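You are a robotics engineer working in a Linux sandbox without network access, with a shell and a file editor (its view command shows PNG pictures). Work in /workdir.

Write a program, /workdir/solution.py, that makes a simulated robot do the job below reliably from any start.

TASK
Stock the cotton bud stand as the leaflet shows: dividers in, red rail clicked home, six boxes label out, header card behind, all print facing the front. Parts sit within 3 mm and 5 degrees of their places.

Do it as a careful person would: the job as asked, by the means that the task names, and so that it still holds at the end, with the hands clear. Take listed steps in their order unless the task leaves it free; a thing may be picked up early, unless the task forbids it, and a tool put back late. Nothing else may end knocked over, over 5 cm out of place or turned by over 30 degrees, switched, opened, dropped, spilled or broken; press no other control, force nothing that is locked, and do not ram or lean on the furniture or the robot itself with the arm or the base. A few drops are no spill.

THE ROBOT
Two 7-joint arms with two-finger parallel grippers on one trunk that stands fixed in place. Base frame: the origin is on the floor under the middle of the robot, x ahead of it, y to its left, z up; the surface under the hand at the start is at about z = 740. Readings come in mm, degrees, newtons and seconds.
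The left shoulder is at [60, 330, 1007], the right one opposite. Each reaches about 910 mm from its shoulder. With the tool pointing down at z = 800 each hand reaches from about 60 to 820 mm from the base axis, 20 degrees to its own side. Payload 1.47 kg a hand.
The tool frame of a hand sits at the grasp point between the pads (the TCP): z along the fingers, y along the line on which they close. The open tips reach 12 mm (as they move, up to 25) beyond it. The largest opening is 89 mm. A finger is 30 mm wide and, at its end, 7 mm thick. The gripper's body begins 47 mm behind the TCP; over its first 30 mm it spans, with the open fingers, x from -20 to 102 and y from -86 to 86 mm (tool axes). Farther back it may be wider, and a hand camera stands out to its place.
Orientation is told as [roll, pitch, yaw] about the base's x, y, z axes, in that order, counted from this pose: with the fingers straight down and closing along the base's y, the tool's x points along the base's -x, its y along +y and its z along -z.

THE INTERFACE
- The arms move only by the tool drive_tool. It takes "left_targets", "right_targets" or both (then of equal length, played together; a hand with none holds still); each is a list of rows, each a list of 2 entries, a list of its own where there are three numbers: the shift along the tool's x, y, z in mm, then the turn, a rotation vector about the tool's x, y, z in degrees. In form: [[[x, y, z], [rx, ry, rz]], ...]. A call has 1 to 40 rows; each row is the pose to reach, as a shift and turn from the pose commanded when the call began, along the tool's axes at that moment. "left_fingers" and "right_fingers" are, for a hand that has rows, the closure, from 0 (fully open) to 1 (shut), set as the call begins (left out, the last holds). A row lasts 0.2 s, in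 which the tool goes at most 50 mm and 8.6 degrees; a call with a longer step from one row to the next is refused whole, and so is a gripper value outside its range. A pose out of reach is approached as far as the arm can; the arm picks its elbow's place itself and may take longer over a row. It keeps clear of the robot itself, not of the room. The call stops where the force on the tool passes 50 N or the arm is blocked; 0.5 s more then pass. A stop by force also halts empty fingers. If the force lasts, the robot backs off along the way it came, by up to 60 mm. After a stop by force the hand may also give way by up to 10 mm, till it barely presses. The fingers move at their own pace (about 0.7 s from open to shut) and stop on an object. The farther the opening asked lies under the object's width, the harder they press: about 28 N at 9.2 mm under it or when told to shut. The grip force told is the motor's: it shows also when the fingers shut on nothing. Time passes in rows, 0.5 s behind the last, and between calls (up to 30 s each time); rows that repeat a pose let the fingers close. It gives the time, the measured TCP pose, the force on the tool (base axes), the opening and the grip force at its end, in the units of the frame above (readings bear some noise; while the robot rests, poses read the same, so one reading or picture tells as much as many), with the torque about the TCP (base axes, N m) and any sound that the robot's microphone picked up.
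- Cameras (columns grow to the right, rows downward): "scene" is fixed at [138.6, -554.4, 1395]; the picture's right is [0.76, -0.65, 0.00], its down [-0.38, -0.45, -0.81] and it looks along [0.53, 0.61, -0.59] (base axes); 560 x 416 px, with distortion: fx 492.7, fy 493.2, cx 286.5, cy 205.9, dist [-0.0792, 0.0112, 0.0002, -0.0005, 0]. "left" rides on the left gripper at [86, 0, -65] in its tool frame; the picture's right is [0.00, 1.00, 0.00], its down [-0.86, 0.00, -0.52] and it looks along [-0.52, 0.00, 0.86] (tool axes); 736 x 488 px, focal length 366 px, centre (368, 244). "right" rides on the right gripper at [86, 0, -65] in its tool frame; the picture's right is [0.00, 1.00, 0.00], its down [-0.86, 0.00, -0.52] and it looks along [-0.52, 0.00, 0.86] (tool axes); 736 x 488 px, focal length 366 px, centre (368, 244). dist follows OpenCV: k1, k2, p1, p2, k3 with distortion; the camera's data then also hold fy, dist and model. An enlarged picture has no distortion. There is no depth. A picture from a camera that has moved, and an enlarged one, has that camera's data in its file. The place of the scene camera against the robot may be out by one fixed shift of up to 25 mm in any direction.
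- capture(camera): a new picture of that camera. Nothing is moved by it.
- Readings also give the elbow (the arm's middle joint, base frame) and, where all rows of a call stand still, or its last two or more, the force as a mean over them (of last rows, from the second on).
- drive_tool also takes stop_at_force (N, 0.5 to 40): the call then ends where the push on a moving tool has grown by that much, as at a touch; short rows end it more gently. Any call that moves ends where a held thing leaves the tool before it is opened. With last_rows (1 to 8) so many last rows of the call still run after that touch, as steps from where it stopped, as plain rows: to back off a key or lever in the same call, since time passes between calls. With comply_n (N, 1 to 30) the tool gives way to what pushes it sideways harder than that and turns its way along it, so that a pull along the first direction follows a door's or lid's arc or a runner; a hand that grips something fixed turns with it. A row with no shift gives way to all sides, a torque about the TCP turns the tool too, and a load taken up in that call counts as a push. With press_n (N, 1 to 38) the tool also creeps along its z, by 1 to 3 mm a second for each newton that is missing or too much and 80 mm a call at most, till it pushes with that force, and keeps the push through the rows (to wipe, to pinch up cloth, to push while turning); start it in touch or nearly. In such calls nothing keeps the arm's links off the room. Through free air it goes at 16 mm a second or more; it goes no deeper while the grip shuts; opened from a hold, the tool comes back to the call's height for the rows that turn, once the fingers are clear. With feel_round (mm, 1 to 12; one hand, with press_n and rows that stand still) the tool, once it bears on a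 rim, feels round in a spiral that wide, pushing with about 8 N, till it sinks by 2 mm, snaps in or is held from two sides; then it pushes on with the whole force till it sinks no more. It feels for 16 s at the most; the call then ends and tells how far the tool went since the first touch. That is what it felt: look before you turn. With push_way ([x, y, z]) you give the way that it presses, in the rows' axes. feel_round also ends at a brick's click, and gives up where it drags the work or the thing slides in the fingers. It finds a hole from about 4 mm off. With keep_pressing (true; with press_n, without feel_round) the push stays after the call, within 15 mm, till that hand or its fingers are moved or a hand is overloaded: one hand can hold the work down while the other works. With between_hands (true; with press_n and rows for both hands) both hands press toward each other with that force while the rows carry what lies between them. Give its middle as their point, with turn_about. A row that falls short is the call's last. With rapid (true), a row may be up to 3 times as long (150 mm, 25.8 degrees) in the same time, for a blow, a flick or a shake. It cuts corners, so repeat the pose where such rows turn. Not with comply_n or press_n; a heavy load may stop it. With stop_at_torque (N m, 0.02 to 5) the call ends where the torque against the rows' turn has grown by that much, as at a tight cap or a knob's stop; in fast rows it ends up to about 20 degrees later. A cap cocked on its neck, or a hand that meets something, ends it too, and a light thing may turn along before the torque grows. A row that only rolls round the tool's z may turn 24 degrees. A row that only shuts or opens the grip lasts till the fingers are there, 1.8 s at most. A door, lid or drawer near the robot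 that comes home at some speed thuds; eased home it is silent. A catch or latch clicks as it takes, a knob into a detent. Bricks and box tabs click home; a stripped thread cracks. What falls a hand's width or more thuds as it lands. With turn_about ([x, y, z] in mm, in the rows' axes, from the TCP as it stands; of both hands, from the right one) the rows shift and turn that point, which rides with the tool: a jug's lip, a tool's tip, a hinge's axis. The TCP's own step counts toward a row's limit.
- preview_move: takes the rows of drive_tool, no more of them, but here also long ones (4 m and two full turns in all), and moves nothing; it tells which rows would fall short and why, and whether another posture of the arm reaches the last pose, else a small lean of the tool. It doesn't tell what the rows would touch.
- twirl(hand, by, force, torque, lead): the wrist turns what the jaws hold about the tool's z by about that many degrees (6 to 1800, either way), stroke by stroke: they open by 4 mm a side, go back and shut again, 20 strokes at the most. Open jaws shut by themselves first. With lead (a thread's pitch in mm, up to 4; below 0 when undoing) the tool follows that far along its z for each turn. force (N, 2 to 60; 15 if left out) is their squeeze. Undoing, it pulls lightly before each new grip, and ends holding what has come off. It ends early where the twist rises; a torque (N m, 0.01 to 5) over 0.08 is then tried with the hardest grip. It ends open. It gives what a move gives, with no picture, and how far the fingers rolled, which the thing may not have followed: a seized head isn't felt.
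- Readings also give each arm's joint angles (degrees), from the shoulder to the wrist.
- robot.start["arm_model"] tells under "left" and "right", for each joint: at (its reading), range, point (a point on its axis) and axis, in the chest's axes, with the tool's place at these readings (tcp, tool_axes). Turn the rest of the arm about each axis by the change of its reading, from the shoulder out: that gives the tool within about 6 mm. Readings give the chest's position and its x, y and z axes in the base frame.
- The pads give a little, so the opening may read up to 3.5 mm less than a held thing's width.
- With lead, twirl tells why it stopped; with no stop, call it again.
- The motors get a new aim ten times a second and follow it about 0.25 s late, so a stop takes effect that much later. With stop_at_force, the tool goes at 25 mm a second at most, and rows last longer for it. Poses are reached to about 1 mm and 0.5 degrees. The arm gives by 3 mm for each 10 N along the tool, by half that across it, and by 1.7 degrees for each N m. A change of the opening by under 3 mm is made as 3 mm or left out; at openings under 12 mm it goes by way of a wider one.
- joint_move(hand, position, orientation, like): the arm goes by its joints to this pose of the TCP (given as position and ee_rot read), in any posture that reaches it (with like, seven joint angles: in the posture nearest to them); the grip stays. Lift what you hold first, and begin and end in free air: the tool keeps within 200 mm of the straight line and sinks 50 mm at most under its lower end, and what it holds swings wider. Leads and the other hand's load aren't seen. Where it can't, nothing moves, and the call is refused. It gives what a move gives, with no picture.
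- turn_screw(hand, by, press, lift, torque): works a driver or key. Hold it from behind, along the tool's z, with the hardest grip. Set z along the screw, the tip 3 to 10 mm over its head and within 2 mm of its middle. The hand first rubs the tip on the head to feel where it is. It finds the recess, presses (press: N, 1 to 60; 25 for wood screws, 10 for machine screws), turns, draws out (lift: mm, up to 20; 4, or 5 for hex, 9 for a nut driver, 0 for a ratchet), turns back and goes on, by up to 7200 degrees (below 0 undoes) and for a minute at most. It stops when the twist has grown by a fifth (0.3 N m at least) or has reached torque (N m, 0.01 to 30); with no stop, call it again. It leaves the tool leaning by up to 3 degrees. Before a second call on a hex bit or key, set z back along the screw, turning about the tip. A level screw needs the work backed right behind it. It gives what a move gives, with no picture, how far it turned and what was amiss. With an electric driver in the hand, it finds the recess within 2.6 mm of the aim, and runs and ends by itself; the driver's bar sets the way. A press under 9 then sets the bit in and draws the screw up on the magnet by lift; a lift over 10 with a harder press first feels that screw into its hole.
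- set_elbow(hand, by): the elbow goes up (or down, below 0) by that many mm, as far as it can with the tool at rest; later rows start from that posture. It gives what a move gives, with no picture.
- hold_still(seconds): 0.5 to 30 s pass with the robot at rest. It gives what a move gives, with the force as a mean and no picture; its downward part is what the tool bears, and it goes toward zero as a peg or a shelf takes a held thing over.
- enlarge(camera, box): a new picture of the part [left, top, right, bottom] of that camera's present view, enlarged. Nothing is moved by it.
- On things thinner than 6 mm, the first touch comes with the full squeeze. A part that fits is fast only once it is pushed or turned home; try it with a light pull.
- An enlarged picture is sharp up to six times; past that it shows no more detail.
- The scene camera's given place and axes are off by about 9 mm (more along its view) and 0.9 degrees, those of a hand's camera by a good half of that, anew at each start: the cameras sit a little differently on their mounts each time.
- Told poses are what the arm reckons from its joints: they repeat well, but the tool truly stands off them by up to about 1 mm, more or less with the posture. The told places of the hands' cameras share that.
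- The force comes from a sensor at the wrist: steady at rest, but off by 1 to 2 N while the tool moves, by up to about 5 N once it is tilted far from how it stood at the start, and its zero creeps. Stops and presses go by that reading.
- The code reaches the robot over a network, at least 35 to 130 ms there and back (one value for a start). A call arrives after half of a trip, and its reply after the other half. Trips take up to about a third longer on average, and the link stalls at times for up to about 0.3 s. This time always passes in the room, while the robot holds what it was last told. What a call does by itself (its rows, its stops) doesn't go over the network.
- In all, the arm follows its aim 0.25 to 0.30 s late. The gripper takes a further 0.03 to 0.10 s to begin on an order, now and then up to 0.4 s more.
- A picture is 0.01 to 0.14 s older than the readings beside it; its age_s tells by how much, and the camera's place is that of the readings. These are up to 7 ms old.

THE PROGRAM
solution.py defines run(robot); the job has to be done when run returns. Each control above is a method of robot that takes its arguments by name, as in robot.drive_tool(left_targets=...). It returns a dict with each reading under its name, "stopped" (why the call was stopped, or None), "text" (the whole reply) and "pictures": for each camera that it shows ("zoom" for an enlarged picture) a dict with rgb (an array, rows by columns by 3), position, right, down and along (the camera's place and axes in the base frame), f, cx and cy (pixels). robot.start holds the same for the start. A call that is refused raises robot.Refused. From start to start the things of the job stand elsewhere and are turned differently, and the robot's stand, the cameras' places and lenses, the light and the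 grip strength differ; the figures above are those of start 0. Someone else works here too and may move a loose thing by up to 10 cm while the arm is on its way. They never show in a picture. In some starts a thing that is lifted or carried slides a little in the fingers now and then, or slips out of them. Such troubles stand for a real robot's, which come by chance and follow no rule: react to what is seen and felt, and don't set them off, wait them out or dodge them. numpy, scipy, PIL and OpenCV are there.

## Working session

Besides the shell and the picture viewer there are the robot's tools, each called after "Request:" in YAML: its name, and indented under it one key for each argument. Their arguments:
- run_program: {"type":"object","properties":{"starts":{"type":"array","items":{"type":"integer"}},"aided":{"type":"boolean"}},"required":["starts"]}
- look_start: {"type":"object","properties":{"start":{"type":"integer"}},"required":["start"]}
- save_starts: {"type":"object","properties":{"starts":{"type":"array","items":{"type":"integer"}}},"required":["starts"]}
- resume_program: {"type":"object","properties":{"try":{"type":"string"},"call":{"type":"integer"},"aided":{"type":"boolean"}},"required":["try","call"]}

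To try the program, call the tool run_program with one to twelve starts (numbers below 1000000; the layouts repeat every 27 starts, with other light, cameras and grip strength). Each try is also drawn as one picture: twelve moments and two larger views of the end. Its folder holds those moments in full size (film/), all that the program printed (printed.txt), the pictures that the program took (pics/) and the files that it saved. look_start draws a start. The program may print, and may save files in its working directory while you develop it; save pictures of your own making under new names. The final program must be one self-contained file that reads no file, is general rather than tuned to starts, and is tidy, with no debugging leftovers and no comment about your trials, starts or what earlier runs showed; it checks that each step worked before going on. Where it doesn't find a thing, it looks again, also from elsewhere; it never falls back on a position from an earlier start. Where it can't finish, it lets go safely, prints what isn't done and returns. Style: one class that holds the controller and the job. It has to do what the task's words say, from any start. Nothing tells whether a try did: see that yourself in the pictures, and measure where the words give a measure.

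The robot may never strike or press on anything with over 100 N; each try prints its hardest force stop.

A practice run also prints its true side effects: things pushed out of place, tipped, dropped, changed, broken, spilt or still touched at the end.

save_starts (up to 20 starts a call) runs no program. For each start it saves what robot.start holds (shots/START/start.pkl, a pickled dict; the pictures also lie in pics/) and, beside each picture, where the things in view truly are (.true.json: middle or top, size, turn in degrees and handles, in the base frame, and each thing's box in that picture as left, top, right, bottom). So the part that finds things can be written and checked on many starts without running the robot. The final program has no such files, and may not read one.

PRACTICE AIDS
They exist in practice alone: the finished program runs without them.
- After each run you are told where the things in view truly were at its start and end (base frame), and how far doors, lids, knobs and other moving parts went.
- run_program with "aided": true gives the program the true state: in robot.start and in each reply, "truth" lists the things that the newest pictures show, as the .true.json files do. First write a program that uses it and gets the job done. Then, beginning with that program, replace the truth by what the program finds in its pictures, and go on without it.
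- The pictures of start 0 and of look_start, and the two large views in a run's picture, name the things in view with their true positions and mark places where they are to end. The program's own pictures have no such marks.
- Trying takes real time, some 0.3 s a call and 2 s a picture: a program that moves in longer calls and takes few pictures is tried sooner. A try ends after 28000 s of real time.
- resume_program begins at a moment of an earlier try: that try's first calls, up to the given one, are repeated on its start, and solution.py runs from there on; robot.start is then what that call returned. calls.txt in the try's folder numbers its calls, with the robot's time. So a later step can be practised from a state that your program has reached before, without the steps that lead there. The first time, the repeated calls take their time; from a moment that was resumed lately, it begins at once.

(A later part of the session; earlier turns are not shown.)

```bash
cd /workdir; cat src/e_planning.py src/f_hands.py
```

```text
    # ---- Planning a grasp for both ends of a trip ----

    @staticmethod
    def places():
        """The places in the stand, in the leaflet's order, each with the ways that lead into it.

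        A way lists the part's poses in the stand's frame, from above the place to where it is let
        go; at its mouth, the part's lead is about to enter. Long plates enter with a corner first.
        Leaning forward on the way leaves the fingers room behind a box, and spares the arm some reach.
        """
        def slot(kind, place, ways, lead=0 * X):
            return Record(kind=kind, place=place, ways=ways, lead=lead, part=None, sits=None)

        def way(place, steps, mouth, lead=0 * X):
            poses = [shift(x, y, z - place[2, 3]) @ place @ turn(Y, -tilt, lead) for x, y, z, tilt in steps]
            return [Record(poses=poses, mouth=mouth, cost=0)]

        slots = []
        for x in (LANE / 2, -LANE / 2):
            place = shift(x, -1.6, DIVIDER_SEAT) @ turn(Z, 90)
            steps = [(0, y, z, 0) for y, z in ((-3.5, HIGH_FLOOR + 28), (-3.5, HIGH_FLOOR + 3), (-3.5, LOW_FLOOR - 3),
                                               (0, LOW_FLOOR - 3), (0, DIVIDER_SEAT))]
            slots.append(slot('divider', place, way(place, steps, 1), 30 * X))
        place, lead = shift(0, GROOVE_Y, RAIL_SEAT), -169 * X
        steps = ((4.5, -6, LOW_FLOOR + 26, 3.6), (4.5, -6, LOW_FLOOR + 3, 3.6), (4.5, 0, LOW_FLOOR + 3, 3.6),
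                 (4.5, 0, LOW_FLOOR - 4, 3.6), (-3, 0, LOW_FLOOR - 4, 3.6), (-2.8, 0, LOW_FLOOR - 6, 0),
                 (-2.6, 0, RAIL_SEAT + 1, 0))
        slots.append(slot('rail', place, way(place, steps, 2, lead), lead))
        for front, back, floor, wall, over in ((1.15, 48.6, HIGH_FLOOR, RIB, DIVIDER_SEAT + 108),
                                               (GROOVE_Y + 3, -20.05, LOW_FLOOR, RAIL_SEAT + 32 - LOW_FLOOR, 98)):
            for x in (0, -LANE - 0.1, LANE + 0.1):
                ways = []
                for lean in (0, 3, 6, 8, 10, 12, 16, 20, 24):
                    overhang = wall * np.tan(np.radians(lean))
                    play = max((back - front - 43 - overhang) / 2, 0.9)
                    steps = [(play, over + 20), (play, over)] + [(play, floor + 2), (-1, floor + 2)] * int(overhang > 2.5)
                    poses = [shift(x, front + overhang + y, z) @ turn(X, lean) @ shift(y=21.5)
                             for y, z in steps + [(steps[-1][0], floor)]]
                    if overhang < 4.3:
                        ways.append(Record(poses=poses, mouth=1, cost=(lean + 2 * overhang) / 7))
                slots.append(slot('box', shift(x, (front + back) / 2, floor), ways))
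        place, lead = shift(0, CARD_Y, CARD_SEAT), -100 * X
        steps = ((2.5, 0, HIGH_FLOOR + 95, 2), (2.5, 0, HIGH_FLOOR + 3, 2), (2.5, 0, HIGH_FLOOR - 4, 2),
                 (-1.5, 0, HIGH_FLOOR - 4, 2), (-1.5, 0, HIGH_FLOOR - 5, 0), (0, 0, CARD_SEAT, 0))
        ways = way(place, steps, 1, lead)
        ways[0].poses[0] = ways[0].poses[0] @ turn(X, 12)
        return slots + [slot('card', place, ways, lead)]

    def ways_into(self, slot, stand=None):
        stand = self.things['stand'].pose if stand is None else stand
        return [Record(**dict(vars(way), poses=[stand @ pose for pose in way.poses])) for way in slot.ways]

    def spots(self, part):
        """Ways to set a part down on free table near the stand: upright or, at a price, on one end."""
        stand, taken, ways = self.things['stand'].pose, [], []
        around = joined([(thing.model, thing.pose) for thing in self.things.values() if thing is not part]
                        + [(bulk(self.fences, 1e4), np.eye(4))])
        places = block(np.arange(360, 700, 20), np.arange(-400, 540, 20), [TABLE])
        room = distance(places + 8 * Z, around.solids)
        costs = (np.linalg.norm(places - centre(part), axis=1) / 300 + np.abs(places - stand[:3, 3])[:, 1] / 200
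                 + places[:, 0] / 300 - np.minimum(room, 110) / 30)
        for i in np.argsort(costs):
            if room[i] > 45 and len(taken) < 4 and all(np.linalg.norm(places[i] - other) > 90 for other in taken):
                taken.append(places[i])
                for yaw, tilt in product(np.arange(-180, 180, 30), (0, 90, -90) if part.kind == 'box' else [0]):
                    pose = frame(*levelled(stand)[:3, :3].T, places[i]) @ turn(Z, yaw) @ turn(Y, tilt)
                    pose = shift(z=TABLE - carry(pose @ shift(*-part.model.middle), part.model.corners)[:, 2].min()
                                 ) @ pose @ shift(*-part.model.middle)
                    if clearance(part.model, [pose], around, 25) >= 22:
                        ways.append(Record(poses=[shift(z=22) @ pose, pose], mouth=0,
                                           cost=costs[i] - costs.min() + (5 if tilt else abs(yaw) / 60)))
        return ways

    @staticmethod
    def approaches(part, anyhow):
        """The poses in which the fingers meet a part and lift it.

        Anyhow, they may meet a far box askew, as if it leaned toward the robot.
        """
        found = []
        for lean in (0, 5, -5, 10, -10, 15, -15, 20, -20) if anyhow and part.kind == 'box' and not part.astray else [0]:
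            pose = (part.pose if part.astray else upright(part.pose)) @ turn(X, lean, 60 * Z)
            found.append(Record(poses=[pose, shift(z=LIFT[part.kind]) @ pose], lean=lean, cost=abs(lean) / 5))
        return found

    def effort(self, hand, way, tools):
        """What a way costs with each of these grasps; infinite where the arm is too short or would come from below."""
        stretch = np.max([self.stretch(hand, pose @ tools) for pose in way.poses], axis=0)
        tilt = np.degrees(np.arccos(np.clip(-tools[..., :3, 2] @ way.poses[-1][2, :3], -1, 1)))
        cost = way.cost + tilt / 40 + np.maximum(stretch - 620, 0) / 25
        return np.where((stretch < WRIST_REACH) & (tilt < 92), cost, np.inf)

    def plan_take(self, hand, thing, grasp, ways, around, budget=np.inf, room=3.0):
        """The cheapest free way to close the fingers on a part with this grasp, or None.

        A grasp by the very tips is for a plate that lies flat; they then go down to what it lies on.
        """
        own = joined([(thing.model, thing.pose)])
        shy = shift(z=-room - 2) if grasp.depth < 6 else np.eye(4)
        for way in ways:
            cost = float(self.effort(hand, way, grasp.tool))
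            tool, lifted = (pose @ grasp.tool for pose in way.poses)
            if cost >= budget or clearance(gripper(grasp.width), [tool @ shy], around) < room:
                continue
            for spare in (22, 32, 45, 14, 10) if thing.kind == 'box' else (20, 14, 10):
                opening = min(grasp.width + spare, 88)
                mover, before = gripper(opening), tool @ shift(z=-grasp.depth - 22)
                entry = between(before, tool @ shy, 10, 5)[::-1]
                if (clearance(mover, [tool], own) >= 4 and clearance(mover, entry[:1], around) >= room
                        and clearance(mover, entry + [before, lifted], around) >= room):
                    return Record(way=way, tools=[before, tool, lifted], opening=opening, cost=cost + (spare < 20) * 0.4)
        return None

    def plan_put(self, hand, kind, grasp, ways, around, budget=np.inf, room=3.0):
        """The cheapest free way to bring a part so held to its place, or None."""
        costs = [float(self.effort(hand, way, grasp.tool)) for way in ways]
        for i in np.argsort(costs)[:12]:
            if costs[i] >= budget:
                break
            tools = [pose @ grasp.tool for pose in ways[i].poses]
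            if clearance(gripper(grasp.width), tools[::-1], around) < room + 0.5:
                continue
            away = tools[-1] @ shift(z=-grasp.depth - 14)
            wanted = 14 + int(150 * abs(tools[-1][2, 1])) * (kind == 'box')
            for spare in (wanted, 22, 14, 10, 7) if kind == 'box' else (14, 10):
                opening = min(grasp.width + min(spare, wanted), 88)
                if clearance(gripper(opening), between(away, tools[-1], 12, 5), around) >= room - 0.5:
                    return Record(way=ways[i], tools=tools + [away], opening=opening, cost=costs[i] + (spare < 10) * 0.3)
        return None

    def plan(self, hand, part, ways, budget=12.0, anyhow=False, routed=True):
        """The cheapest grasp with which a hand can take a part and bring it along one of the ways, or None."""
        options, around, best = grasps(part.kind, anyhow), self.obstacles(hand, part.name, arm=False), None
        tools = np.array([grasp.tool for grasp in options])
        approaches = self.approaches(part, anyhow)
        taking = np.min([self.effort(hand, way, tools) for way in approaches], axis=0)
        putting = np.full(len(options), np.inf)
        for way in ways:
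            putting[taking < budget] = np.minimum(putting[taking < budget], self.effort(hand, way, tools[taking < budget]))
        least = np.array([grasp.cost for grasp in options]) + taking + putting
        failures = 0
        for i in np.argsort(least):
            if least[i] >= budget or failures > 50:
                break
            grasp = options[i]
            take = self.plan_take(hand, part, grasp, approaches, around, budget - grasp.cost - putting[i])
            put = take and self.plan_put(hand, part.kind, grasp, ways, around, budget - grasp.cost - take.cost)
            if not put:
                continue
            take.posture, put.posture = (self.posture_for(hand, each.tools, around) for each in (take, put))
            if take.posture is None or put.posture is None:
                failures += 1
                continue
            spin = abs(take.posture[6]) + abs(put.posture[6]) + abs(take.posture[6] - put.posture[6])
            cost = grasp.cost + take.cost + put.cost + spin / 30
            if cost < budget:
                lifted = Record(hand=hand, pose=take.tools[-1], joints=self.follow(hand, take.posture, take.tools, around),
                                loaded=True, bulk=joined([(gripper(grasp.width), np.eye(4)), (part.model, inv(grasp.tool))]))
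                if routed and self.route(lifted, put.tools[0], put.posture, around) is None:
                    failures += 7
                    continue
                best, budget = Record(hand=hand, part=part, grasp=grasp, take=take, put=put, anyhow=anyhow, cost=cost), cost - 0.1
        return best

    def choose(self, parts, ways, budget=12.0, anyhow=False):
        """The cheapest plan for any of these parts; no hand reaches far over to the other one's side."""
        best = None
        for part, hand in product(parts, HANDS):
            if SIDE[hand] * (centre(part) - self.things['stand'].pose[:3, 3])[1] > -130:
                best = self.plan(hand, part, ways, best.cost if best else budget, anyhow) or best
        return best

    # ---- Taking and putting ----

    def grab(self, plan, wary=False):
        """Goes to a part, makes sure of where it is (if wary, its neighbours too), and closes the fingers on it."""
        hand, part, grasp = plan.hand, plan.part, plan.grasp
        self.note('plan', part.name, hand, plan.cost, grasp.depth, grasp.width, to_step(grasp.tool))
        self.watch(OTHER[hand])
        self.fingers(hand, plan.take.opening)
        self.travel(hand, plan.take.tools[0], plan.take.posture)
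        self.settle()
        views = [self.picture(hand)]
        copies = self.refine(self.group(part), views)
        self.note('close look', *copies)
        if copies[0].score < 0.55:
            part.lost = True
            raise RuntimeError(f'the {part.name} is not where it was')
        for copy in copies:
            if copy.score > 0.55:
                self.things[copy.name].pose = copy.pose
        for other in self.things.values():
            if wary and other.kind == 'box' and other is not part:
                copy = moved(other)
                self.fit([copy], views, (4, 2, 2))
                if copy.count > 90 and copy.score < 0.3:
                    other.lost = True
                    raise RuntimeError(f'the {other.name} is not where it was')
        take = self.plan_take(hand, part, grasp, self.approaches(part, plan.anyhow), self.obstacles(hand, part.name), room=1.0)
        if take is None:
            raise RuntimeError(f'the way to the {part.name} is not free')
        self.move(hand, take.tools[0], pace=8, opening=take.opening)
        self.pinch(hand, part, grasp, take)
        return take

    def pinch(self, hand, part, grasp, take):
        """Goes in from before a part and closes the fingers on it; comes back out where that fails."""
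        before, tool = take.tools[:2]
        if grasp.depth < 6:
            longer = fingertip(grasp.width) - fingertip(take.opening)
            there = (self.drive(hand, tool @ shift(z=-8), pace=4, touch=4)
                     and not self.drive(hand, tool @ shift(z=longer + 4), pace=0.6, touch=3))
            there = there and carry(inv(tool), self.tool(hand)[:3, 3])[2] > longer - 2
            self.drive(hand, self.aimed[hand] @ shift(z=-longer - 0.5), pace=2)
        else:
            there = self.drive(hand, tool, pace=4, touch=4)
        if there and self.close_on(hand, part, grasp, take.way.lean):
            return
        self.fingers(hand, take.opening)
        self.drive(hand, before, pace=6, touch=8)
        raise RuntimeError(f'the fingers did not close on the {part.name}')

    def close_on(self, hand, part, grasp, lean=0):
        """Closes the fingers, gently on a box; tells whether they hold the part.

        A box that is met askew may stay so or come straight; the width held tells which.
        """
        skews = np.radians(np.linspace(0, abs(lean), 6))
        widths = grasp.width * (np.cos(skews) + 1 / np.cos(skews)) / 2 + grasp.depth * np.tan(skews)
        for opening in np.arange(widths[-1] - 4, grasp.width - 8, -3.5) if part.kind == 'box' else [0]:
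            self.fingers(hand, opening)
            if self.state[hand + '_grip_force'] > 11:
                break
        width = self.state[hand + '_grip_width']
        wedge = part.kind == 'divider' and grasp.width > 4
        if not max(2, grasp.width - 3 - 8 * wedge) < width < widths[-1] + 3 + 3 * wedge:
            return False
        skew = turn(X, np.sign(lean) * np.degrees(np.interp(width, widths, skews)), 60 * Z)
        self.held = Record(hand=hand, part=part, grasp=Record(**dict(vars(grasp), tool=skew @ grasp.tool)))
        return True

    def lift(self, plan, wary=False):
        take = self.grab(plan, wary)
        plan.part.rest = None
        self.move(plan.hand, take.tools[2], pace=5)

    def let_go(self, opening):
        hand, depth = self.held.hand, self.held.grasp.depth
        self.held = None
        self.fingers(hand, opening)
        self.move(hand, self.aimed[hand] @ shift(z=-depth - 14), pace=5)

    def way_for_held(self, ways):
        """How the part, as it is held now, can go along one of these ways; or None."""
        hand, part = self.held.hand, self.held.part
        around = self.obstacles(hand, arm=False)
        put = self.plan_put(hand, part.kind, self.held.grasp, ways, around, room=1)
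        if put:
            put.posture = self.posture_for(hand, put.tools, around)
        return put if put and put.posture is not None else None

    def set_down(self, put=None):
        """Sets the held part down on the table, as planned if it is still held so."""
        hand, part = self.held.hand, self.held.part
        put = (put and self.way_for_held([put.way])) or self.way_for_held(self.spots(part))
        if put is None:
            raise RuntimeError(f'there is no room to set the {part.name} down')
        self.travel(hand, put.tools[0], put.posture)
        self.drive(hand, shift(z=-6) @ put.tools[1], pace=2, touch=4)
        self.let_go(put.opening)
        self.lay(part, put.way.poses[-1])

    def slide_card(self):
        """Uncovers the divider beside the card: the card goes along its slot and up onto the slot's end."""
        card = self.things['card']

        def poses():
            rest = self.things['card rest'].pose
            slot = rest @ shift(y=carry(inv(rest), card.pose[:3, 3])[1]) @ turn(Z, 180 * (rest[0, 0] < 0))
            start = inv(slot) @ upright(card.pose)
            own = turn(Z, 180 * (start[0, 0] < 0))
            tilted = turn(Y, -np.degrees(np.arctan2(24, 93))) @ shift(100) @ own
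            return [slot @ step for step in (shift(z=8) @ start, shift(start[0, 3] - 96, 0, 14) @ tilted,
                                             shift(10, 0, 14) @ tilted, shift(10, 0, 6.8) @ tilted)]

        plan = self.plan('left', card, [Record(poses=poses(), cost=0)], routed=False)
        if plan is None:
            raise RuntimeError('the card is out of reach')
        self.grab(plan)
        card.slack = card.slack + (0, 0, 1.5, 0, 2, 0)
        for pose, pace in zip(poses(), (3, 3, 6, 2)):
            self.move('left', pose @ plan.grasp.tool, pace)
        self.let_go(18)
        self.settle()
        for copy in self.refine(self.group(card), [self.picture('left')], 4, 2):
            self.note('slid', copy)
            if copy.score > 0.75:
                self.things[copy.name].pose = copy.pose

    def sight_stand(self, hand, focus=()):
        """Finds the stand as this hand reckons; gives its view, and the other hand's made to agree."""
        self.settle()
        stand = self.things['stand']
        views = [self.picture(hand), self.picture(OTHER[hand], np.vstack([carry(stand.pose, stand.model.corners), *focus]))]
        for span in (14, 110):
            whole, = self.refine([stand], views, span, span / 4)
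            agreed = self.fit([whole], views, (5, 3, 2, 2), [FIXED, LOOSE])
            self.note('stand', span, whole, to_step(inv(views[1].camera) @ agreed[1].camera))
            if whole.score > 0.62:
                bare = moved(whole, model=Record(**dict(vars(SHAPES['stand']), solids=stand.model.solids)))
                agreed = self.fit([bare], agreed, (2, 2), [FIXED, (0.1, 0.02)])
                stand.pose = bare.pose if gap(bare.pose, whole.pose)[0] < 1.5 else whole.pose
                return agreed
        stand.lost = True
        raise RuntimeError('the stand is not where it was')

    def measure(self):
        """Finds anew where the stand is and how the held part sits in the fingers."""
        hand, part = self.held.hand, self.held.part
        views = self.sight_stand(hand, [carry(part.pose, part.model.corners)])
        grip = self.held.grasp.tool[:3, 3]
        held, = self.refine([moved(part, pivot=grip, slack=np.array([5, 0.3, 5, 0.2, 4, 0.2]))], views, 24, 16,
                            part.pose @ shift(*grip) @ turn(X, 90))
        self.fit([held], views, (3, 2, 2), [FIXED, (0.3, 0.05)])
        self.note('measured', self.things['stand'], held, to_step(inv(part.pose) @ held.pose))
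        if held.score < 0.5:
            raise RuntimeError(f'the {part.name} is not to be seen in the hand')
        part.pose, self.held.grasp.tool = held.pose, inv(held.pose) @ self.tool(hand)

    def way_in(self, slot):
        put = self.way_for_held(self.ways_into(slot))
        if put is None:
            raise RuntimeError(f'the {self.held.part.name} cannot be brought to its place as it is held')
        return put

    def feel(self, hand, tools, across=None):
        """Follows poses till something stops the way down; a stop to the side moves the way over.

        A plate that bears on the rim of its slot is rubbed across it once, so that it drops in.
        """
        bias = self.aimed[hand] @ inv(tools[0])
        for before, tool in zip(tools, tools[1:]):
            sideways = abs((tool - before)[2, 3]) < 0.5
            if self.drive(hand, bias @ tool, pace=0.6 if sideways else 1.5, touch=4):
                continue
            if sideways:
                bias = shift(*(self.aimed[hand] - bias @ tool)[:2, 3]) @ bias
                continue
            if across is None or (self.tool(hand) - tools[-1])[2, 3] < 10:
                return
            self.note('rub', self.tool(hand)[2, 3] - tools[-1][2, 3])
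            self.play(hand, [shift(*across * np.sin(angle) - 1.4 * Z) @ self.aimed[hand]
                             for angle in np.linspace(0, 2 * np.pi, 25)])
            if not self.drive(hand, bias @ tool, pace=1.5, touch=4):
                return

    def insert(self, slot):
        """Brings the held part over its place and feels it in, a little aside if it does not go."""
        hand, part = self.held.hand, self.held.part
        put = self.way_in(slot)
        for _ in range(3):
            self.travel(hand, put.tools[0], put.posture)
            self.measure()
            put = self.way_in(slot)
            if gap(self.tool(hand), put.tools[0])[0] < 15:
                break
        for tool in put.tools[:put.way.mouth + 1]:
            self.move(hand, tool, pace=4, touch=5)
        for attempt, aside in enumerate((0, 0, 1, -1, 2, -2)):
            if attempt or slot.kind != 'box':
                self.measure()
                put = self.way_in(slot)
            offset = shift(*put.way.poses[-1][:3, 1] * aside * 0.6)
            mouth, *inside = [offset @ tool for tool in put.tools[put.way.mouth:-1]]
            self.move(hand, mouth, pace=4, touch=8)
            if slot.kind != 'box':
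                self.trim(hand, mouth, carry(inv(self.held.grasp.tool), slot.lead))
            across = put.way.poses[-1][:3, 1] * RUB[slot.kind] if slot.kind in RUB else None
            self.feel(hand, [mouth] + inside + [shift(z=-4) @ inside[-1]], across)
            left = self.tool(hand)[2, 3] - inside[-1][2, 3]
            self.note('stopped', left, to_step(inv(self.things['stand'].pose @ slot.place) @ part.pose))
            if left < (3.5 if slot.kind == 'box' else 6):
                break
            self.move(hand, shift(z=mouth[2, 3] - self.tool(hand)[2, 3]) @ self.aimed[hand], pace=4)
        else:
            raise RuntimeError(f'the {part.name} does not go in')
        if slot.kind == 'rail':
            self.click_home(hand)
        self.let_go(put.opening)
        self.lay(part, self.things['stand'].pose @ slot.place)
        views = self.sight_stand(hand, [carry(part.pose, part.model.corners)])
        if not self.admit(part, slot, views):
            part.lost = True
            raise RuntimeError(f'the {part.name} does not sit in its place')

    def click_home(self, hand):
        """Presses the held rail down ever harder, till a light pull no longer lifts it."""
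        for force in (18, 28, 40):
            self.drive(hand, shift(z=-25) @ self.aimed[hand], pace=1, touch=force)
            if not self.drive(hand, shift(z=4) @ self.aimed[hand], pace=0.5, touch=3):
                return
        raise RuntimeError('the rail does not click home')

    def card_stretch(self, stand):
        """How far the left arm has to reach, at best, to put the card into a stand that stands so."""
        tools = np.array([grasp.tool for grasp in grasps('card') if grasp.depth > 25 and grasp.tool[2, 3] > 165
                          and grasp.tool[2, 2] < -0.7 and abs(grasp.tool[0, 3]) < 70])
        poses = self.ways_into(self.slots[-1], stand)[0].poses
        return np.max([self.stretch('left', pose @ tools) for pose in poses], axis=0).min()

    def draw_stand(self):
        """Pulls the left end of a stand nearer, behind its rail, till the card's slot is within reach."""
        stand = self.things['stand']
        first = stand.pose
        for _ in range(3):
            if self.card_stretch(stand.pose) < WRIST_REACH - 7:
                return
            around = joined([(thing.model, thing.pose) for thing in self.things.values() if thing is not stand])
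            poses = [stand.pose]
            while (self.card_stretch(poses[-1]) > WRIST_REACH - 14 and gap(poses[-1], first)[0] < 38
                   and clearance(SHAPES['stand'], poses[-1:], around) > 6):
                poses.append(poses[-1] @ turn(Z, 0.5, 208 * X))
            if len(poses) < 3:
                return
            self.watch('right')
            self.fingers('left', 0)
            around = self.obstacles('left')
            for spin in (180, 0):
                hook = shift(-135, GROOVE_Y + 19, LOW_FLOOR + 29) @ turn(Z, spin) @ frame(*TOOL_DOWN, 0 * X)
                above = shift(z=30) @ stand.pose @ hook
                posture = self.posture_for('left', [above, stand.pose @ hook, poses[-1] @ hook], around)
                if posture is not None:
                    break
            else:
                raise RuntimeError('the stand is out of reach')
            self.travel('left', above, posture)
            self.sight_stand('left')
            if gap(stand.pose, poses[0])[0] > 4:
                continue
            self.move('left', poses[0] @ hook, pace=4, touch=4)
            self.play('left', [pose @ shift(y=-3) @ hook for pose in poses], touch=25)
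            self.note('pulled', len(poses), self.force('left'))
            stand.pose = poses[-1]
            self.drive('left', shift(*3 * stand.pose[:3, 1]) @ self.tool('left'), pace=3)
            self.move('left', shift(z=40) @ self.aimed['left'], pace=8)
            self.sight_stand('left')
```

```bash
cd /workdir; cat src/g_mending.py src/h_job.py; cat t3.py; cat dev/off.py dev/rec.py dev/try1.py dev/drop.py
```

```text
    # ---- Mending what went wrong ----

    def lay(self, part, pose):
        """Notes where a part was let go or found, away from its rest."""
        standing = part.kind == 'box' and pose[2, 2] > 0.998 and abs(pose[2, 3] - TABLE) < 3
        vars(part).update(vars(self.thing(part.kind, pose, part.name)))
        if not standing:
            vars(part).update(astray=True, pivot=part.model.middle, slack=FREE)

    def back_off(self):
        """Lets things come to rest, and raises a hand that is down among them."""
        self.settle(1.5)
        for hand in HANDS:
            self.aimed[hand] = self.tool(hand)
            mover, around = self.traveller(hand).bulk, self.obstacles(hand)
            if self.tool(hand)[2, 3] < TABLE + 230:
                for way in (60 * Z, -40 * self.tool(hand)[:3, 2]):
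                    tools = between(self.tool(hand), shift(*way) @ self.tool(hand), 10, 5)
                    if clearance(mover, tools, around) > min(clearance(mover, [self.tool(hand)], around) - 1.5, 3):
                        self.play(hand, tools, touch=8)
                        break

    def circle(self, target, round_):
        """Views of a place from all sides that the nearer free hand gets to."""
        hand = 'left' if target[1] > self.things['stand'].pose[1, 3] - 60 else 'right'
        hand = OTHER[hand] if self.holds(hand) else hand
        self.watch(OTHER[hand])
        self.fingers(hand, FULL_OPENING)
        views = []
        for bearing, out in ((-110, 200), (-50, 210), (10, 230), (65, 210), (125, 170), (0, 20)):
            eye = target + carry(turn(Z, -SIDE[hand] * (bearing + 25 * round_)), (-out, 0, 330 - out / 3))
            with suppress(RuntimeError):
                views.append(self.look(hand, target, eye + 60 * (round_ % 3) * Z, 180))
        return views

    def fits_in(self, group):
        """Whether things, as found, stay out of all the others."""
        names = [thing.name for thing in group]
        others = [(other.model, other.pose) for other in self.things.values() if not other.lost and other.name not in names]
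        around = joined(others)
        return all(clearance(thing.model, [thing.pose], around) > -2.5
                   and distance(centre(thing), around.solids) > 0 for thing in group)

    def find_slid(self, thing, views):
        """Looks for a thing, with its rest, nearby on the table; tells whether it is there."""
        group, base = self.group(thing), levelled(thing.pose)
        x, y = base[:2, 3]
        yaw = np.degrees(np.arctan2(base[1, 0], base[0, 0]))
        yaws = np.arange(0, 360, 10) if thing.kind == 'box' else yaw + np.arange(-30, 31, 3)
        for copies in self.search([moved(each, inv(base)) for each in group], views,
                                  ((x - 150, x + 150), (y - 150, y + 150)), yaws):
            self.note('slid?', *copies)
            if min(copy.score for copy in copies) > 0.7 and self.fits_in(copies):
                for each, copy in zip(group, self.seat(copies, views)):
                    each.pose, each.lost = copy.pose, False
                return True
        return False

    def find_again(self, thing, round_):
        views = self.circle(centre(thing) * (1, 1, 0) + (TABLE + 40) * Z, round_)
        if not self.find_slid(thing, views):
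            raise RuntimeError(f'the {thing.name} is not to be found')

    # ---- The job ----

    def sits(self, part, slot, views):
        """The pose in the stand of a part that the views show in its place, or None."""
        place, foot = self.things['stand'].pose @ slot.place, 12 * Z
        slack = (2, 2, 2, 1, 1, 1) if part.kind == 'box' else (2, 0.3, 2, 1, 1, 0.2)
        seen, = self.refine([moved(part, pose=place, pivot=foot, slack=np.array(slack))], views, 1.5, 2,
                            place @ shift(*foot) @ turn(Y, 90))
        self.note('check', seen, to_step(inv(place) @ seen.pose))
        mm, degrees = gap(place @ shift(*part.model.middle), seen.pose @ shift(*part.model.middle))
        return slot.place @ inv(place) @ seen.pose if seen.score > 0.55 and mm < 3.4 and degrees < 4 else None

    def admit(self, part, slot, views):
        """Makes a part one with the stand if the views show it in its place; tells whether they do."""
        slot.sits = self.sits(part, slot, views)
        if slot.sits is not None:
            slot.part = self.things.pop(part.name)
            self.restock()
        return slot.sits is not None

    def restock(self):
        self.things['stand'].model = stocked([(slot.part.model, slot.sits) for slot in self.slots if slot.part])

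    def fetch(self, slot, wary):
        """Picks up a part for a slot, first setting it down anew where no grasp serves both ends."""
        for _ in range(5):
            parts = [thing for thing in self.things.values() if thing.kind == slot.kind]
            parts = [part for part in parts if part.astray][:1] or parts
            plan = None if slot.kind == 'box' and parts[0].astray else self.choose(parts, self.ways_into(slot))
            if plan:
                return self.lift(plan, wary)
            if slot.kind == 'box':
                part = min(parts, key=lambda part: centre(part)[0])
                plan = self.choose([part], self.spots(part), 16, anyhow=True)
                if plan is None:
                    break
                self.lift(plan, wary)
                self.set_down(plan.put)
            elif parts[0].rest == 'card rest' and slot.kind == 'divider' and self.things['card'].pose[2, 2] > 0.99:
                self.slide_card()
            else:
                break
        raise RuntimeError(f'no {slot.kind} can be brought to its place')

    def fill(self, slot, setbacks):
        if slot is self.slots[3] and not self.held and setbacks < 3:
            self.draw_stand()
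        if not self.held:
            self.fetch(slot, setbacks < 3)
        self.insert(slot)

    def advance(self, setbacks):
        """Does the next step of the job; tells whether there was one."""
        if not self.surveyed:
            self.take_stock(setbacks)
            return True
        for thing in list(self.things.values()):
            if thing.lost:
                self.find_again(thing, setbacks)
        for slot in self.slots:
            if not slot.part:
                self.fill(slot, setbacks)
                return True
        return False

    def work(self):
        """Does step after step, and tries again after a setback, but not without end."""
        setbacks = 0
        for _ in range(45):
            try:
                if setbacks:
                    self.back_off()
                if not self.advance(setbacks):
                    print('The stand is stocked.')
                    break
                setbacks = 0
            except (RuntimeError, self.robot.Refused) as trouble:
                print(f'Setback: {trouble}.')
                setbacks += 1
                if setbacks > 4:
                    print('Not done:', ', '.join(slot.kind for slot in self.slots if not slot.part))
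                    break
        for hand in HANDS:
            with suppress(RuntimeError, self.robot.Refused):
                self.watch(hand)

    def note(self, *things):
        pass
from dev.off import *
from scipy.spatial import KDTree
def segments(view):
    red, green, _ = cv2.split(view.image)
    detector = cv2.createLineSegmentDetector(cv2.LSD_REFINE_STD, 0.8, 0.8, 1.2)
    found = [detector.detect(np.clip(channel, 0, 255).astype(np.uint8))[0]
             for channel in (190 * np.sqrt(view.image.mean(2)), 128 + 80 * (red - green))]
    ends = np.vstack([np.zeros((0, 1, 4))] + [each for each in found if each is not None]).reshape(-1, 2, 2) + 0.125
    return ends[np.linalg.norm(ends[:, 1] - ends[:, 0], axis=1) > 16]
def crossings(views, flat, target):
    """The stretches of line in space that two views' segments would have in common."""
    eyes = [view.camera[:3, 3] for view in views]
    rays = [np.dstack([(ends - view.centre) / view.f, np.ones((len(ends), 2))]) @ view.camera[:3, :3].T
            for view, ends in zip(views, flat)]
    planes, found = [unit(np.cross(ray[:, 0], ray[:, 1])) for ray in rays], []
    for i, j in combinations(range(len(views)), 2):
        a, b = np.nonzero(np.abs(planes[i] @ planes[j].T) < 0.94)
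        along = unit(np.cross(planes[i][a], planes[j][b]))[:, None]
        ends = np.array([eyes[k] + ray * ((plane @ (eyes[l] - eyes[k]))[:, None] / (np.einsum('nek,nk->ne', ray, plane) + 1e-9))[..., None]
                for k, l, ray, plane in ((i, j, rays[i][a], planes[j][b]), (j, i, rays[j][b], planes[i][a]))])
        spans = np.sort(((ends - ends[0, :, :1]) * along).sum(3), axis=2)
        shared = np.column_stack([spans[..., 0].max(0), spans[..., 1].min(0)])
        lines = ends[0, :, :1] + shared[..., None] * along
        found.append(lines[(np.diff(shared)[:, 0] > np.maximum(14, 0.3 * np.ptp(spans, axis=(0, 2))))
                & (np.abs(lines - target).max((1, 2)) < 380) & (np.abs(lines[..., 2] - TABLE - 116) < 115).all(1)])
    return np.vstack(found)
def strokes(self, views, target):
    """Straight edges in space near a target that several views agree on and no known thing explains."""
    flat = [segments(view) for view in views]
    lines = crossings(views, flat, target);n0=len(lines)
    nearest, agreement = np.zeros((2, len(lines), len(views)))
    for k, (view, ends) in enumerate(zip(views, flat)):
        along = unit(ends[:, 1] - ends[:, 0]);length=np.linalg.norm(ends[:, 1] - ends[:, 0],axis=1).astype('f4')
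        across = along[:, ::-1] * (-1, 1)
        for first in range(0, len(lines), 2000):
            pixels = self.project(view, lines[first:first + 2000])[0].transpose(1, 0, 2)
            u, v = (np.float32(pixels) @ np.float32(axis.T) - np.float32((ends[:, 0] * axis).sum(1)) for axis in (along, across))
            share = (np.minimum(u.max(0), length) - np.maximum(u.min(0), 0)) / (np.abs(u[0]-u[1]) + 1)
            fit = np.clip(2 * share, 0, 1) / (1 + (v ** 2).sum(0) ** 2 / 9)
            nearest[first:first + 2000, k], agreement[first:first + 2000, k] = fit.argmax(1), fit.max(1)
    worth = (agreement.sum(1) - 2) * np.linalg.norm(lines[:, 1] - lines[:, 0], axis=1) ** 0.25
    solids, used, chosen = self.screens([]), set(), []
    for i in np.argsort(-worth)[:(agreement.sum(1) > 2.6).sum()]:
        own = {(k, nearest[i, k]) for k in np.nonzero(agreement[i] > 0.45)[0]} - used
        if len(own) > 2:
            used |= own
            if np.median(distance(np.linspace(*lines[i], 7), solids)) > 2.2:
                chosen.append(lines[i])
    print('lines',[len(r) for r in flat],n0,len(chosen),end=' ')
    return np.array(chosen)
def pairs(lines):
    """For each two lines that cross or nearly: a frame at the crossing, angle, gap, extents"""
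    found=[]
    for p,q in product(lines,lines):
        a,b=unit(p[1]-p[0]),unit(q[1]-q[0])
        if abs(a@b)<.87:
            n=unit(np.cross(a,b));s,t,g=np.linalg.solve(np.column_stack([a,-b,n]),q[0]-p[0])
            found.append((frame(a,np.cross(n,a),n,p[0]+s*a+g/2*n),np.degrees(np.arccos(a@b)),g,-s,np.linalg.norm(p[1]-p[0])-s,-t,np.linalg.norm(q[1]-q[0])-t))
    return np.array([f[0] for f in found]),np.array([f[1:] for f in found])
def guesses(self,model,lines,views,n=400):
    own=pairs(np.vstack([model.lines,model.lines[:,::-1]]));seen=pairs(lines[:90]);poses=[];inverse=inv(own[0])
    for F,m in zip(*seen):
        d=own[1]-m
        ok=(np.abs(d[:,0])<4)&(np.abs(d[:,1])<2.5)&(d[:,2]<7)&(d[:,3]>-7)&(d[:,4]<7)&(d[:,5]>-7)
        poses.append(F@inverse[ok])
    poses=np.concatenate(poses);n0=len(poses)
    poses=poses[(poses[:,2,:3]@model.corners.T).min(1)+poses[:,2,3]>TABLE-4]
    key=np.c_[(poses[:,:3,:3]@model.middle+poses[:,:3,3])/4,poses[:,:3,:2].reshape(-1,6)*12].round()
    poses=poses[np.unique(key,axis=0,return_index=True)[1]];n1=len(poses)
    pts=np.vstack([np.linspace(a,b,int(np.linalg.norm(b-a)/5)+2) for a,b in lines]);tree=KDTree(pts)
    mp=np.vstack([np.linspace(a,b,int(np.linalg.norm(b-a)/12)+2)[1:] for a,b in model.lines])
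    P=poses[:,None,:3,3]+mp@poses[:,:3,:3].transpose(0,2,1)
    d=tree.query(P,distance_upper_bound=4)[0];sc=np.clip(4.5-d,0,2).sum(1)
    print('guesses',n0,n1,end=' ')
    return poses[np.argsort(-sc)[:n]]
def rate(self,thing,views,solids):
    total=count=0;solids=np.vstack([solids,solids_of([thing])])
    for view in views:
        seen=self.sight(thing,view,np.vstack([solids,view.hands]),2);k=self.framed(view,seen.pixels)
        u,v=(seen.pixels[k]+.5).astype(int).T;way=np.round(np.degrees(np.arctan2(*seen.normal[k].T[::-1]))/30).astype(int)%12
        for colour in set(map(tuple,seen.colour[k])):
            own=(seen.colour[k]==colour).all(1);total+=self.edge_maps(view,np.array(colour),2)[way[own],v[own],u[own]].sum(dtype=int)
        count+=k.sum()
    return total/(count+len(thing.model.points)/3)
def find(self,part,views):
    t0=time.time();lines=strokes(self,views,centre(part));solids=self.screens([])
    part=moved(part,pivot=part.model.middle,slack=FREE)
    G=[moved(part,pose=p) for p in guesses(self,part.model,lines,views,1500)]
    G=[g for g in G if distance(carry(g.pose,part.model.middle+.85*(part.model.rims[::3]-part.model.middle)),solids).min()>-2][:250]
    t1=time.time();G.sort(key=lambda g:-rate(self,g,views,solids));t2=time.time();out=[]
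    for k,g in enumerate(G):
        if all(gap(g.pose,o.pose)[0]>6 or gap(g.pose,o.pose)[1]>6 for o in out) and len(out)<12:
            self.fit([g],views,(6,4,3,2,2));g.rank=k;out.append(g)
    print(f't {t1-t0:.1f} {t2-t1:.1f} {time.time()-t2:.1f}')
    return sorted(out,key=lambda g:-g.score*g.count/(g.count+100)),lines
def show(s,v,L):
    im=rgb(s,v)
    for k,l in enumerate(L):
        p=s.project(v,l)[0].round().astype(int);cv2.line(im,tuple(p[0].tolist()),tuple(p[1].tolist()),(0,0,255) if k<40 else (0,255,0),1)
    return im
NAMES={'box':'new bud box','divider':'lane divider','rail':'price rail','card':'header card'}
if __name__=='__main__':
    ims=[];known={};last=None
    for i in map(int,sys.argv[1:]):
        f=drops()[i];s,V,p,T=drop(f)
        if f.split('/')[1]!=last: known={};last=f.split('/')[1]
        s.things.update(known)
        for t in s.things.values():
            if not t.lost:
                c=moved(t);s.fit([c],V,(5,3,2,2))
                if c.score>.6 and c.count>100: t.pose=c.pose
                elif c.count>300: print('  displaced',desc(c));t.lost=True
        print(i,p.name,end=' ');out,L=find(s,p,V)
        for g in out[:3]:
            e=min([np.linalg.norm(centre(g)-t['centre']) for t in T if t['name']==NAMES[p.kind]]+[999]);print('    ',desc(g),'rank',g.rank,'err',round(e,1),'away',round(np.linalg.norm((centre(g)-centre(p))[:2])))
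        if out and out[0].score>.6: out[0].lost=False;known[p.name]=out[0]
        ims.append(cv2.resize(np.hstack([show(s,V[-1],L),draw(s,V[-1],out[:1]) if out else rgb(s,V[-1])]),None,fx=.65,fy=.65,interpolation=cv2.INTER_AREA))
        cv2.imwrite(f'/tmp/d{i}.png',ims[-1])
import sys,time,pickle;sys.path.insert(0,'.')
from core import *
np.set_printoptions(precision=2,suppress=True,linewidth=200)
def calls(d):
    f=open(d+'/calls.pkl','rb');out=[]
    while True:
        try: out.append(pickle.load(f))
        except EOFError: return out
def alltruth(C):
    T={}
    for c in [C[0]]+[c[2] for c in C[1:]]:
        for t in (c.get('truth') if isinstance(c,dict) else None) or []: T[t['name'],tuple(t['centre'])]=t
    return list(T.values())
def load(d):
    C=calls(d);s=Stocker(Record(start=C[0],Refused=ValueError));V,s.white,_=pickle.load(open(d+'/views.pkl','rb'))
    V=[Record(**dict(v,image=(v['image']/s.white[v['hand']]).astype('f4'))) for v in V]
    return s,V,alltruth(C)
def desc(t):
    p=t.pose;e=Rotation.from_matrix(p[:3,:3]).as_euler('xyz',degrees=True)
    return f'{t.name} {p[:3,3].round(1)} {e.round(1)} s={t.score:.2f} n={t.count}'
def draw(s,view,things,scale=1):
    im=np.clip(view.image*s.white[view.hand],0,255).astype('u1')[:,:,::-1].copy();im=cv2.resize(im,None,fx=scale,fy=scale,interpolation=cv2.INTER_CUBIC)
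    sol=np.vstack([solids_of(things),view.hands])
    for t in things:
        seen=s.sight(t,view,sol);k=s.framed(view,seen.pixels)
        if not k.any(): continue
        seen=Record(**{a:b[k] for a,b in vars(seen).items()});o,w=s.match(view,seen,2)
        for p,g in zip(seen.pixels,(np.abs(o)<1)&(w>.02)): cv2.circle(im,tuple(((p+.5)*scale-.5).round().astype(int).tolist()),1 if scale>1 else 0,(0,255,0) if g else (0,0,255),-1)
    return im
def restore(d,snapfile,base=None):
    """a Stocker as in a snapshot, and the calls by their number"""
    C=calls('runs/'+d);D=pickle.load(open('runs/'+snapfile,'rb'));s=Stocker(Record(start=D.pop('start0'),Refused=ValueError));vars(s).update(D)
    first=int(open(f'runs/{d}/log.txt').readline().split()[0])
    L=[l for l in open(f'runs/{d}/log.txt') if l[0].isdigit() and l.split()[1]!='#']
    return s,{int(l.split()[0]):c for l,c in zip(L,C[1:])}
def view_at(s,K,n):
    name,kw,r=K[n];m=n
    while K[m][0] in('capture','enlarge'): m-=1
    s.state=K[m][2];start=s.robot.start
    s.robot=Record(start=start,capture=lambda **k:r,enlarge=lambda **k:r,Refused=ValueError)
    return s.picture(kw['camera'],None if name=='capture' else np.eye(3))
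def fresh(d):
    C=calls('runs/'+d);s=Stocker(Record(start=C[0],Refused=ValueError))
    L=[l for l in open(f'runs/{d}/log.txt') if l[0].isdigit() and l.split()[1]!='#']
    return s,{int(l.split()[0]):c for l,c in zip(L,C[1:])}
def shots(K,a=0,b=9999): return [n for n in K if a<=n<=b and K[n][0] in('capture','enlarge')]
import glob
def drops(): return sorted(glob.glob('runs/*/drop*.pkl'),key=lambda f:(f.split('/')[1],int(f.split('drop')[1][:-4])))
def drop(f):
    D=pickle.load(open(f.replace('drop','snap'),'rb'));s=Stocker(Record(start=D.pop('start0'),Refused=ValueError));vars(s).update(D)
    V,name,T=pickle.load(open(f,'rb'))
    for v in V: v.image=v.image.astype('f4')
    return s,V,s.things[name],T
def rgb(s,v): return np.clip(v.image*s.white[v.hand],0,255).astype('u1')[:,:,::-1].copy()
import pickle, time, traceback
np.set_printoptions(precision=2, suppress=True, linewidth=200)
class Rec:
    """records every call and reply for offline replay"""
    def __init__(s, robot):
        s.robot = robot; s.Refused = robot.Refused; s.start = robot.start; s.n = 0; s.truth = robot.start.get('truth')
        s.f = open('calls.pkl', 'wb'); pickle.dump(robot.start, s.f); s.log = open('log.txt', 'w')
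    def __getattr__(s, name):
        def call(**kw):
            s.n += 1
            try:
                r = getattr(s.robot, name)(**kw)
            except s.Refused as e:
                pickle.dump((name, kw, str(e)), s.f); s.f.flush(); s.say('REFUSED', name, e); raise
            pickle.dump((name, kw, r), s.f); s.f.flush()
            if r.get('truth'): s.truth = r['truth']
            h = kw.get('hand') or kw.get('camera') or ('left' if 'left_targets' in kw else 'right' if 'right_targets' in kw else None)
            if name in ('capture', 'enlarge') or not h: s.say(' ', name, h or '')
            else:
                extra = [l for l in r['text'].split('\n') if 'heard' in l.lower() or 'click' in l.lower() or 'thud' in l.lower() or 'short' in l.lower()]
                s.say(' ', name, h, 't', r['time_s'], r[h + '_position'], r[h + '_ee_rot'], 'q', [round(a) for a in r[h + '_joint angles']], 'F', r[h + '_wrist_force'], 'w', r[h + '_grip_width'], r[h + '_grip_force'], (r['stopped'] or '')[:70], extra or '')
            return r
        return call
    def say(s, *a):
        print(s.n, *a, file=s.log, flush=True)
def desc(t):
    if isinstance(t, Record) and hasattr(t, 'pose'):
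        p = t.pose; e = Rotation.from_matrix(p[:3, :3]).as_euler('xyz', degrees=True)
        return f'[{t.name} {p[:3,3].round(1)} {e.round(1)} s={t.score:.2f} n={t.count}]'
    return round(t, 2) if isinstance(t, float) else t
def snap(s, r, **more):
    pickle.dump(dict({k: v for k, v in vars(s).items() if k not in ('robot', 'note', 'state', 'dropping', 'draw_stand')}, start0=r.start, **more), open(f'snap{r.n}.pkl', 'wb'))
RESUME = None
import os, builtins
cv2.setNumThreads(1)
try:
    import threadpoolctl; threadpoolctl.threadpool_limits(1)
except Exception: pass
class Dev(Stocker):
    def note(s, *a): s.robot.say('#', *map(desc, a))
    def advance(s, setbacks):
        snap(s, s.robot)
        try: return super().advance(setbacks)
        except Exception: s.note(traceback.format_exc(-3)); raise
def begin(robot, cls):
    r = Rec(robot)
    if RESUME:
        d = pickle.load(open(RESUME, 'rb')); r.start = d.pop('start0'); r.n = int(RESUME.split('snap')[1][:-4])
        s = cls(r); vars(s).update(d); s.state = robot.start
        s.settle(); s.aimed = {h: s.tool(h) for h in HANDS}
    else: s = cls(r)
    return s
def run(robot):
    s = begin(robot, Dev)
    try: s.work()
    finally: print('cpu', round(time.process_time()), 'calls', s.robot.n)
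class Drop(Dev):
    """practice only: lets parts fall on their way, to get pictures of fallen parts"""
    def pass_along(s, hand, route):
        if not (s.holds(hand) and route and s.dropping(s.held.part)): return super().pass_along(hand, route)
        way = [p for a, b in zip(route.out.way, route.out.way[1:]) for p in between(a, b, 15, 6)] + route.tools[1:]
        back = route.into.way[::-1]; way += [p for a, b in zip(back, back[1:]) for p in between(a, b, 15, 6)]
        k = s.rng.integers(1, len(way) + 1); held = s.held
        s.play(hand, way[:k]); s.held = None
        s.play(hand, (way[k:] + way[-1:] * 3)[:3], opening=held.grasp.width + 8)
        s.note('DROP', held.part, k, len(way)); s.held = held; s.fingers(hand, 0)
def seeded(s):
    s.rng = np.random.default_rng(int(abs(s.robot.start['pictures']['scene']['f']) * 1000))
def run(robot):
    s = begin(robot, Drop); seeded(s); keep = [0, 0, 3, 4, 6, 3][s.rng.integers(6)]; print('keep', keep)
    s.take_stock(0)
    for i, slot in enumerate(s.slots):
        s.dropping = lambda part: i >= keep
        if i == 3 and keep < 3: s.draw_stand = lambda: None
        for attempt in range(2):
            try:
                s.fill(slot, 3 * attempt); break
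            except (RuntimeError, robot.Refused) as e:
                print(i, e); s.note(traceback.format_exc(-3))
                try:
                    s.back_off()
                    for t in [t for t in s.things.values() if t.lost]:
                        if 'slipped' not in str(e): s.find_again(t, 0); continue
                        views = s.circle(centre(t) * (1, 1, 0) + (TABLE + 40) * Z, 0)
                        for v in views: v.image = v.image.astype('f2')
                        snap(s, s.robot); pickle.dump((views, t.name, s.robot.truth), open(f'drop{s.robot.n}.pkl', 'wb'))
                        del s.things[t.name], views
                except (RuntimeError, robot.Refused) as f: print(i, 'then', f)
                if 'slipped' in str(e): break
    print('cpu', round(time.process_time()), 'calls', s.robot.n)
```

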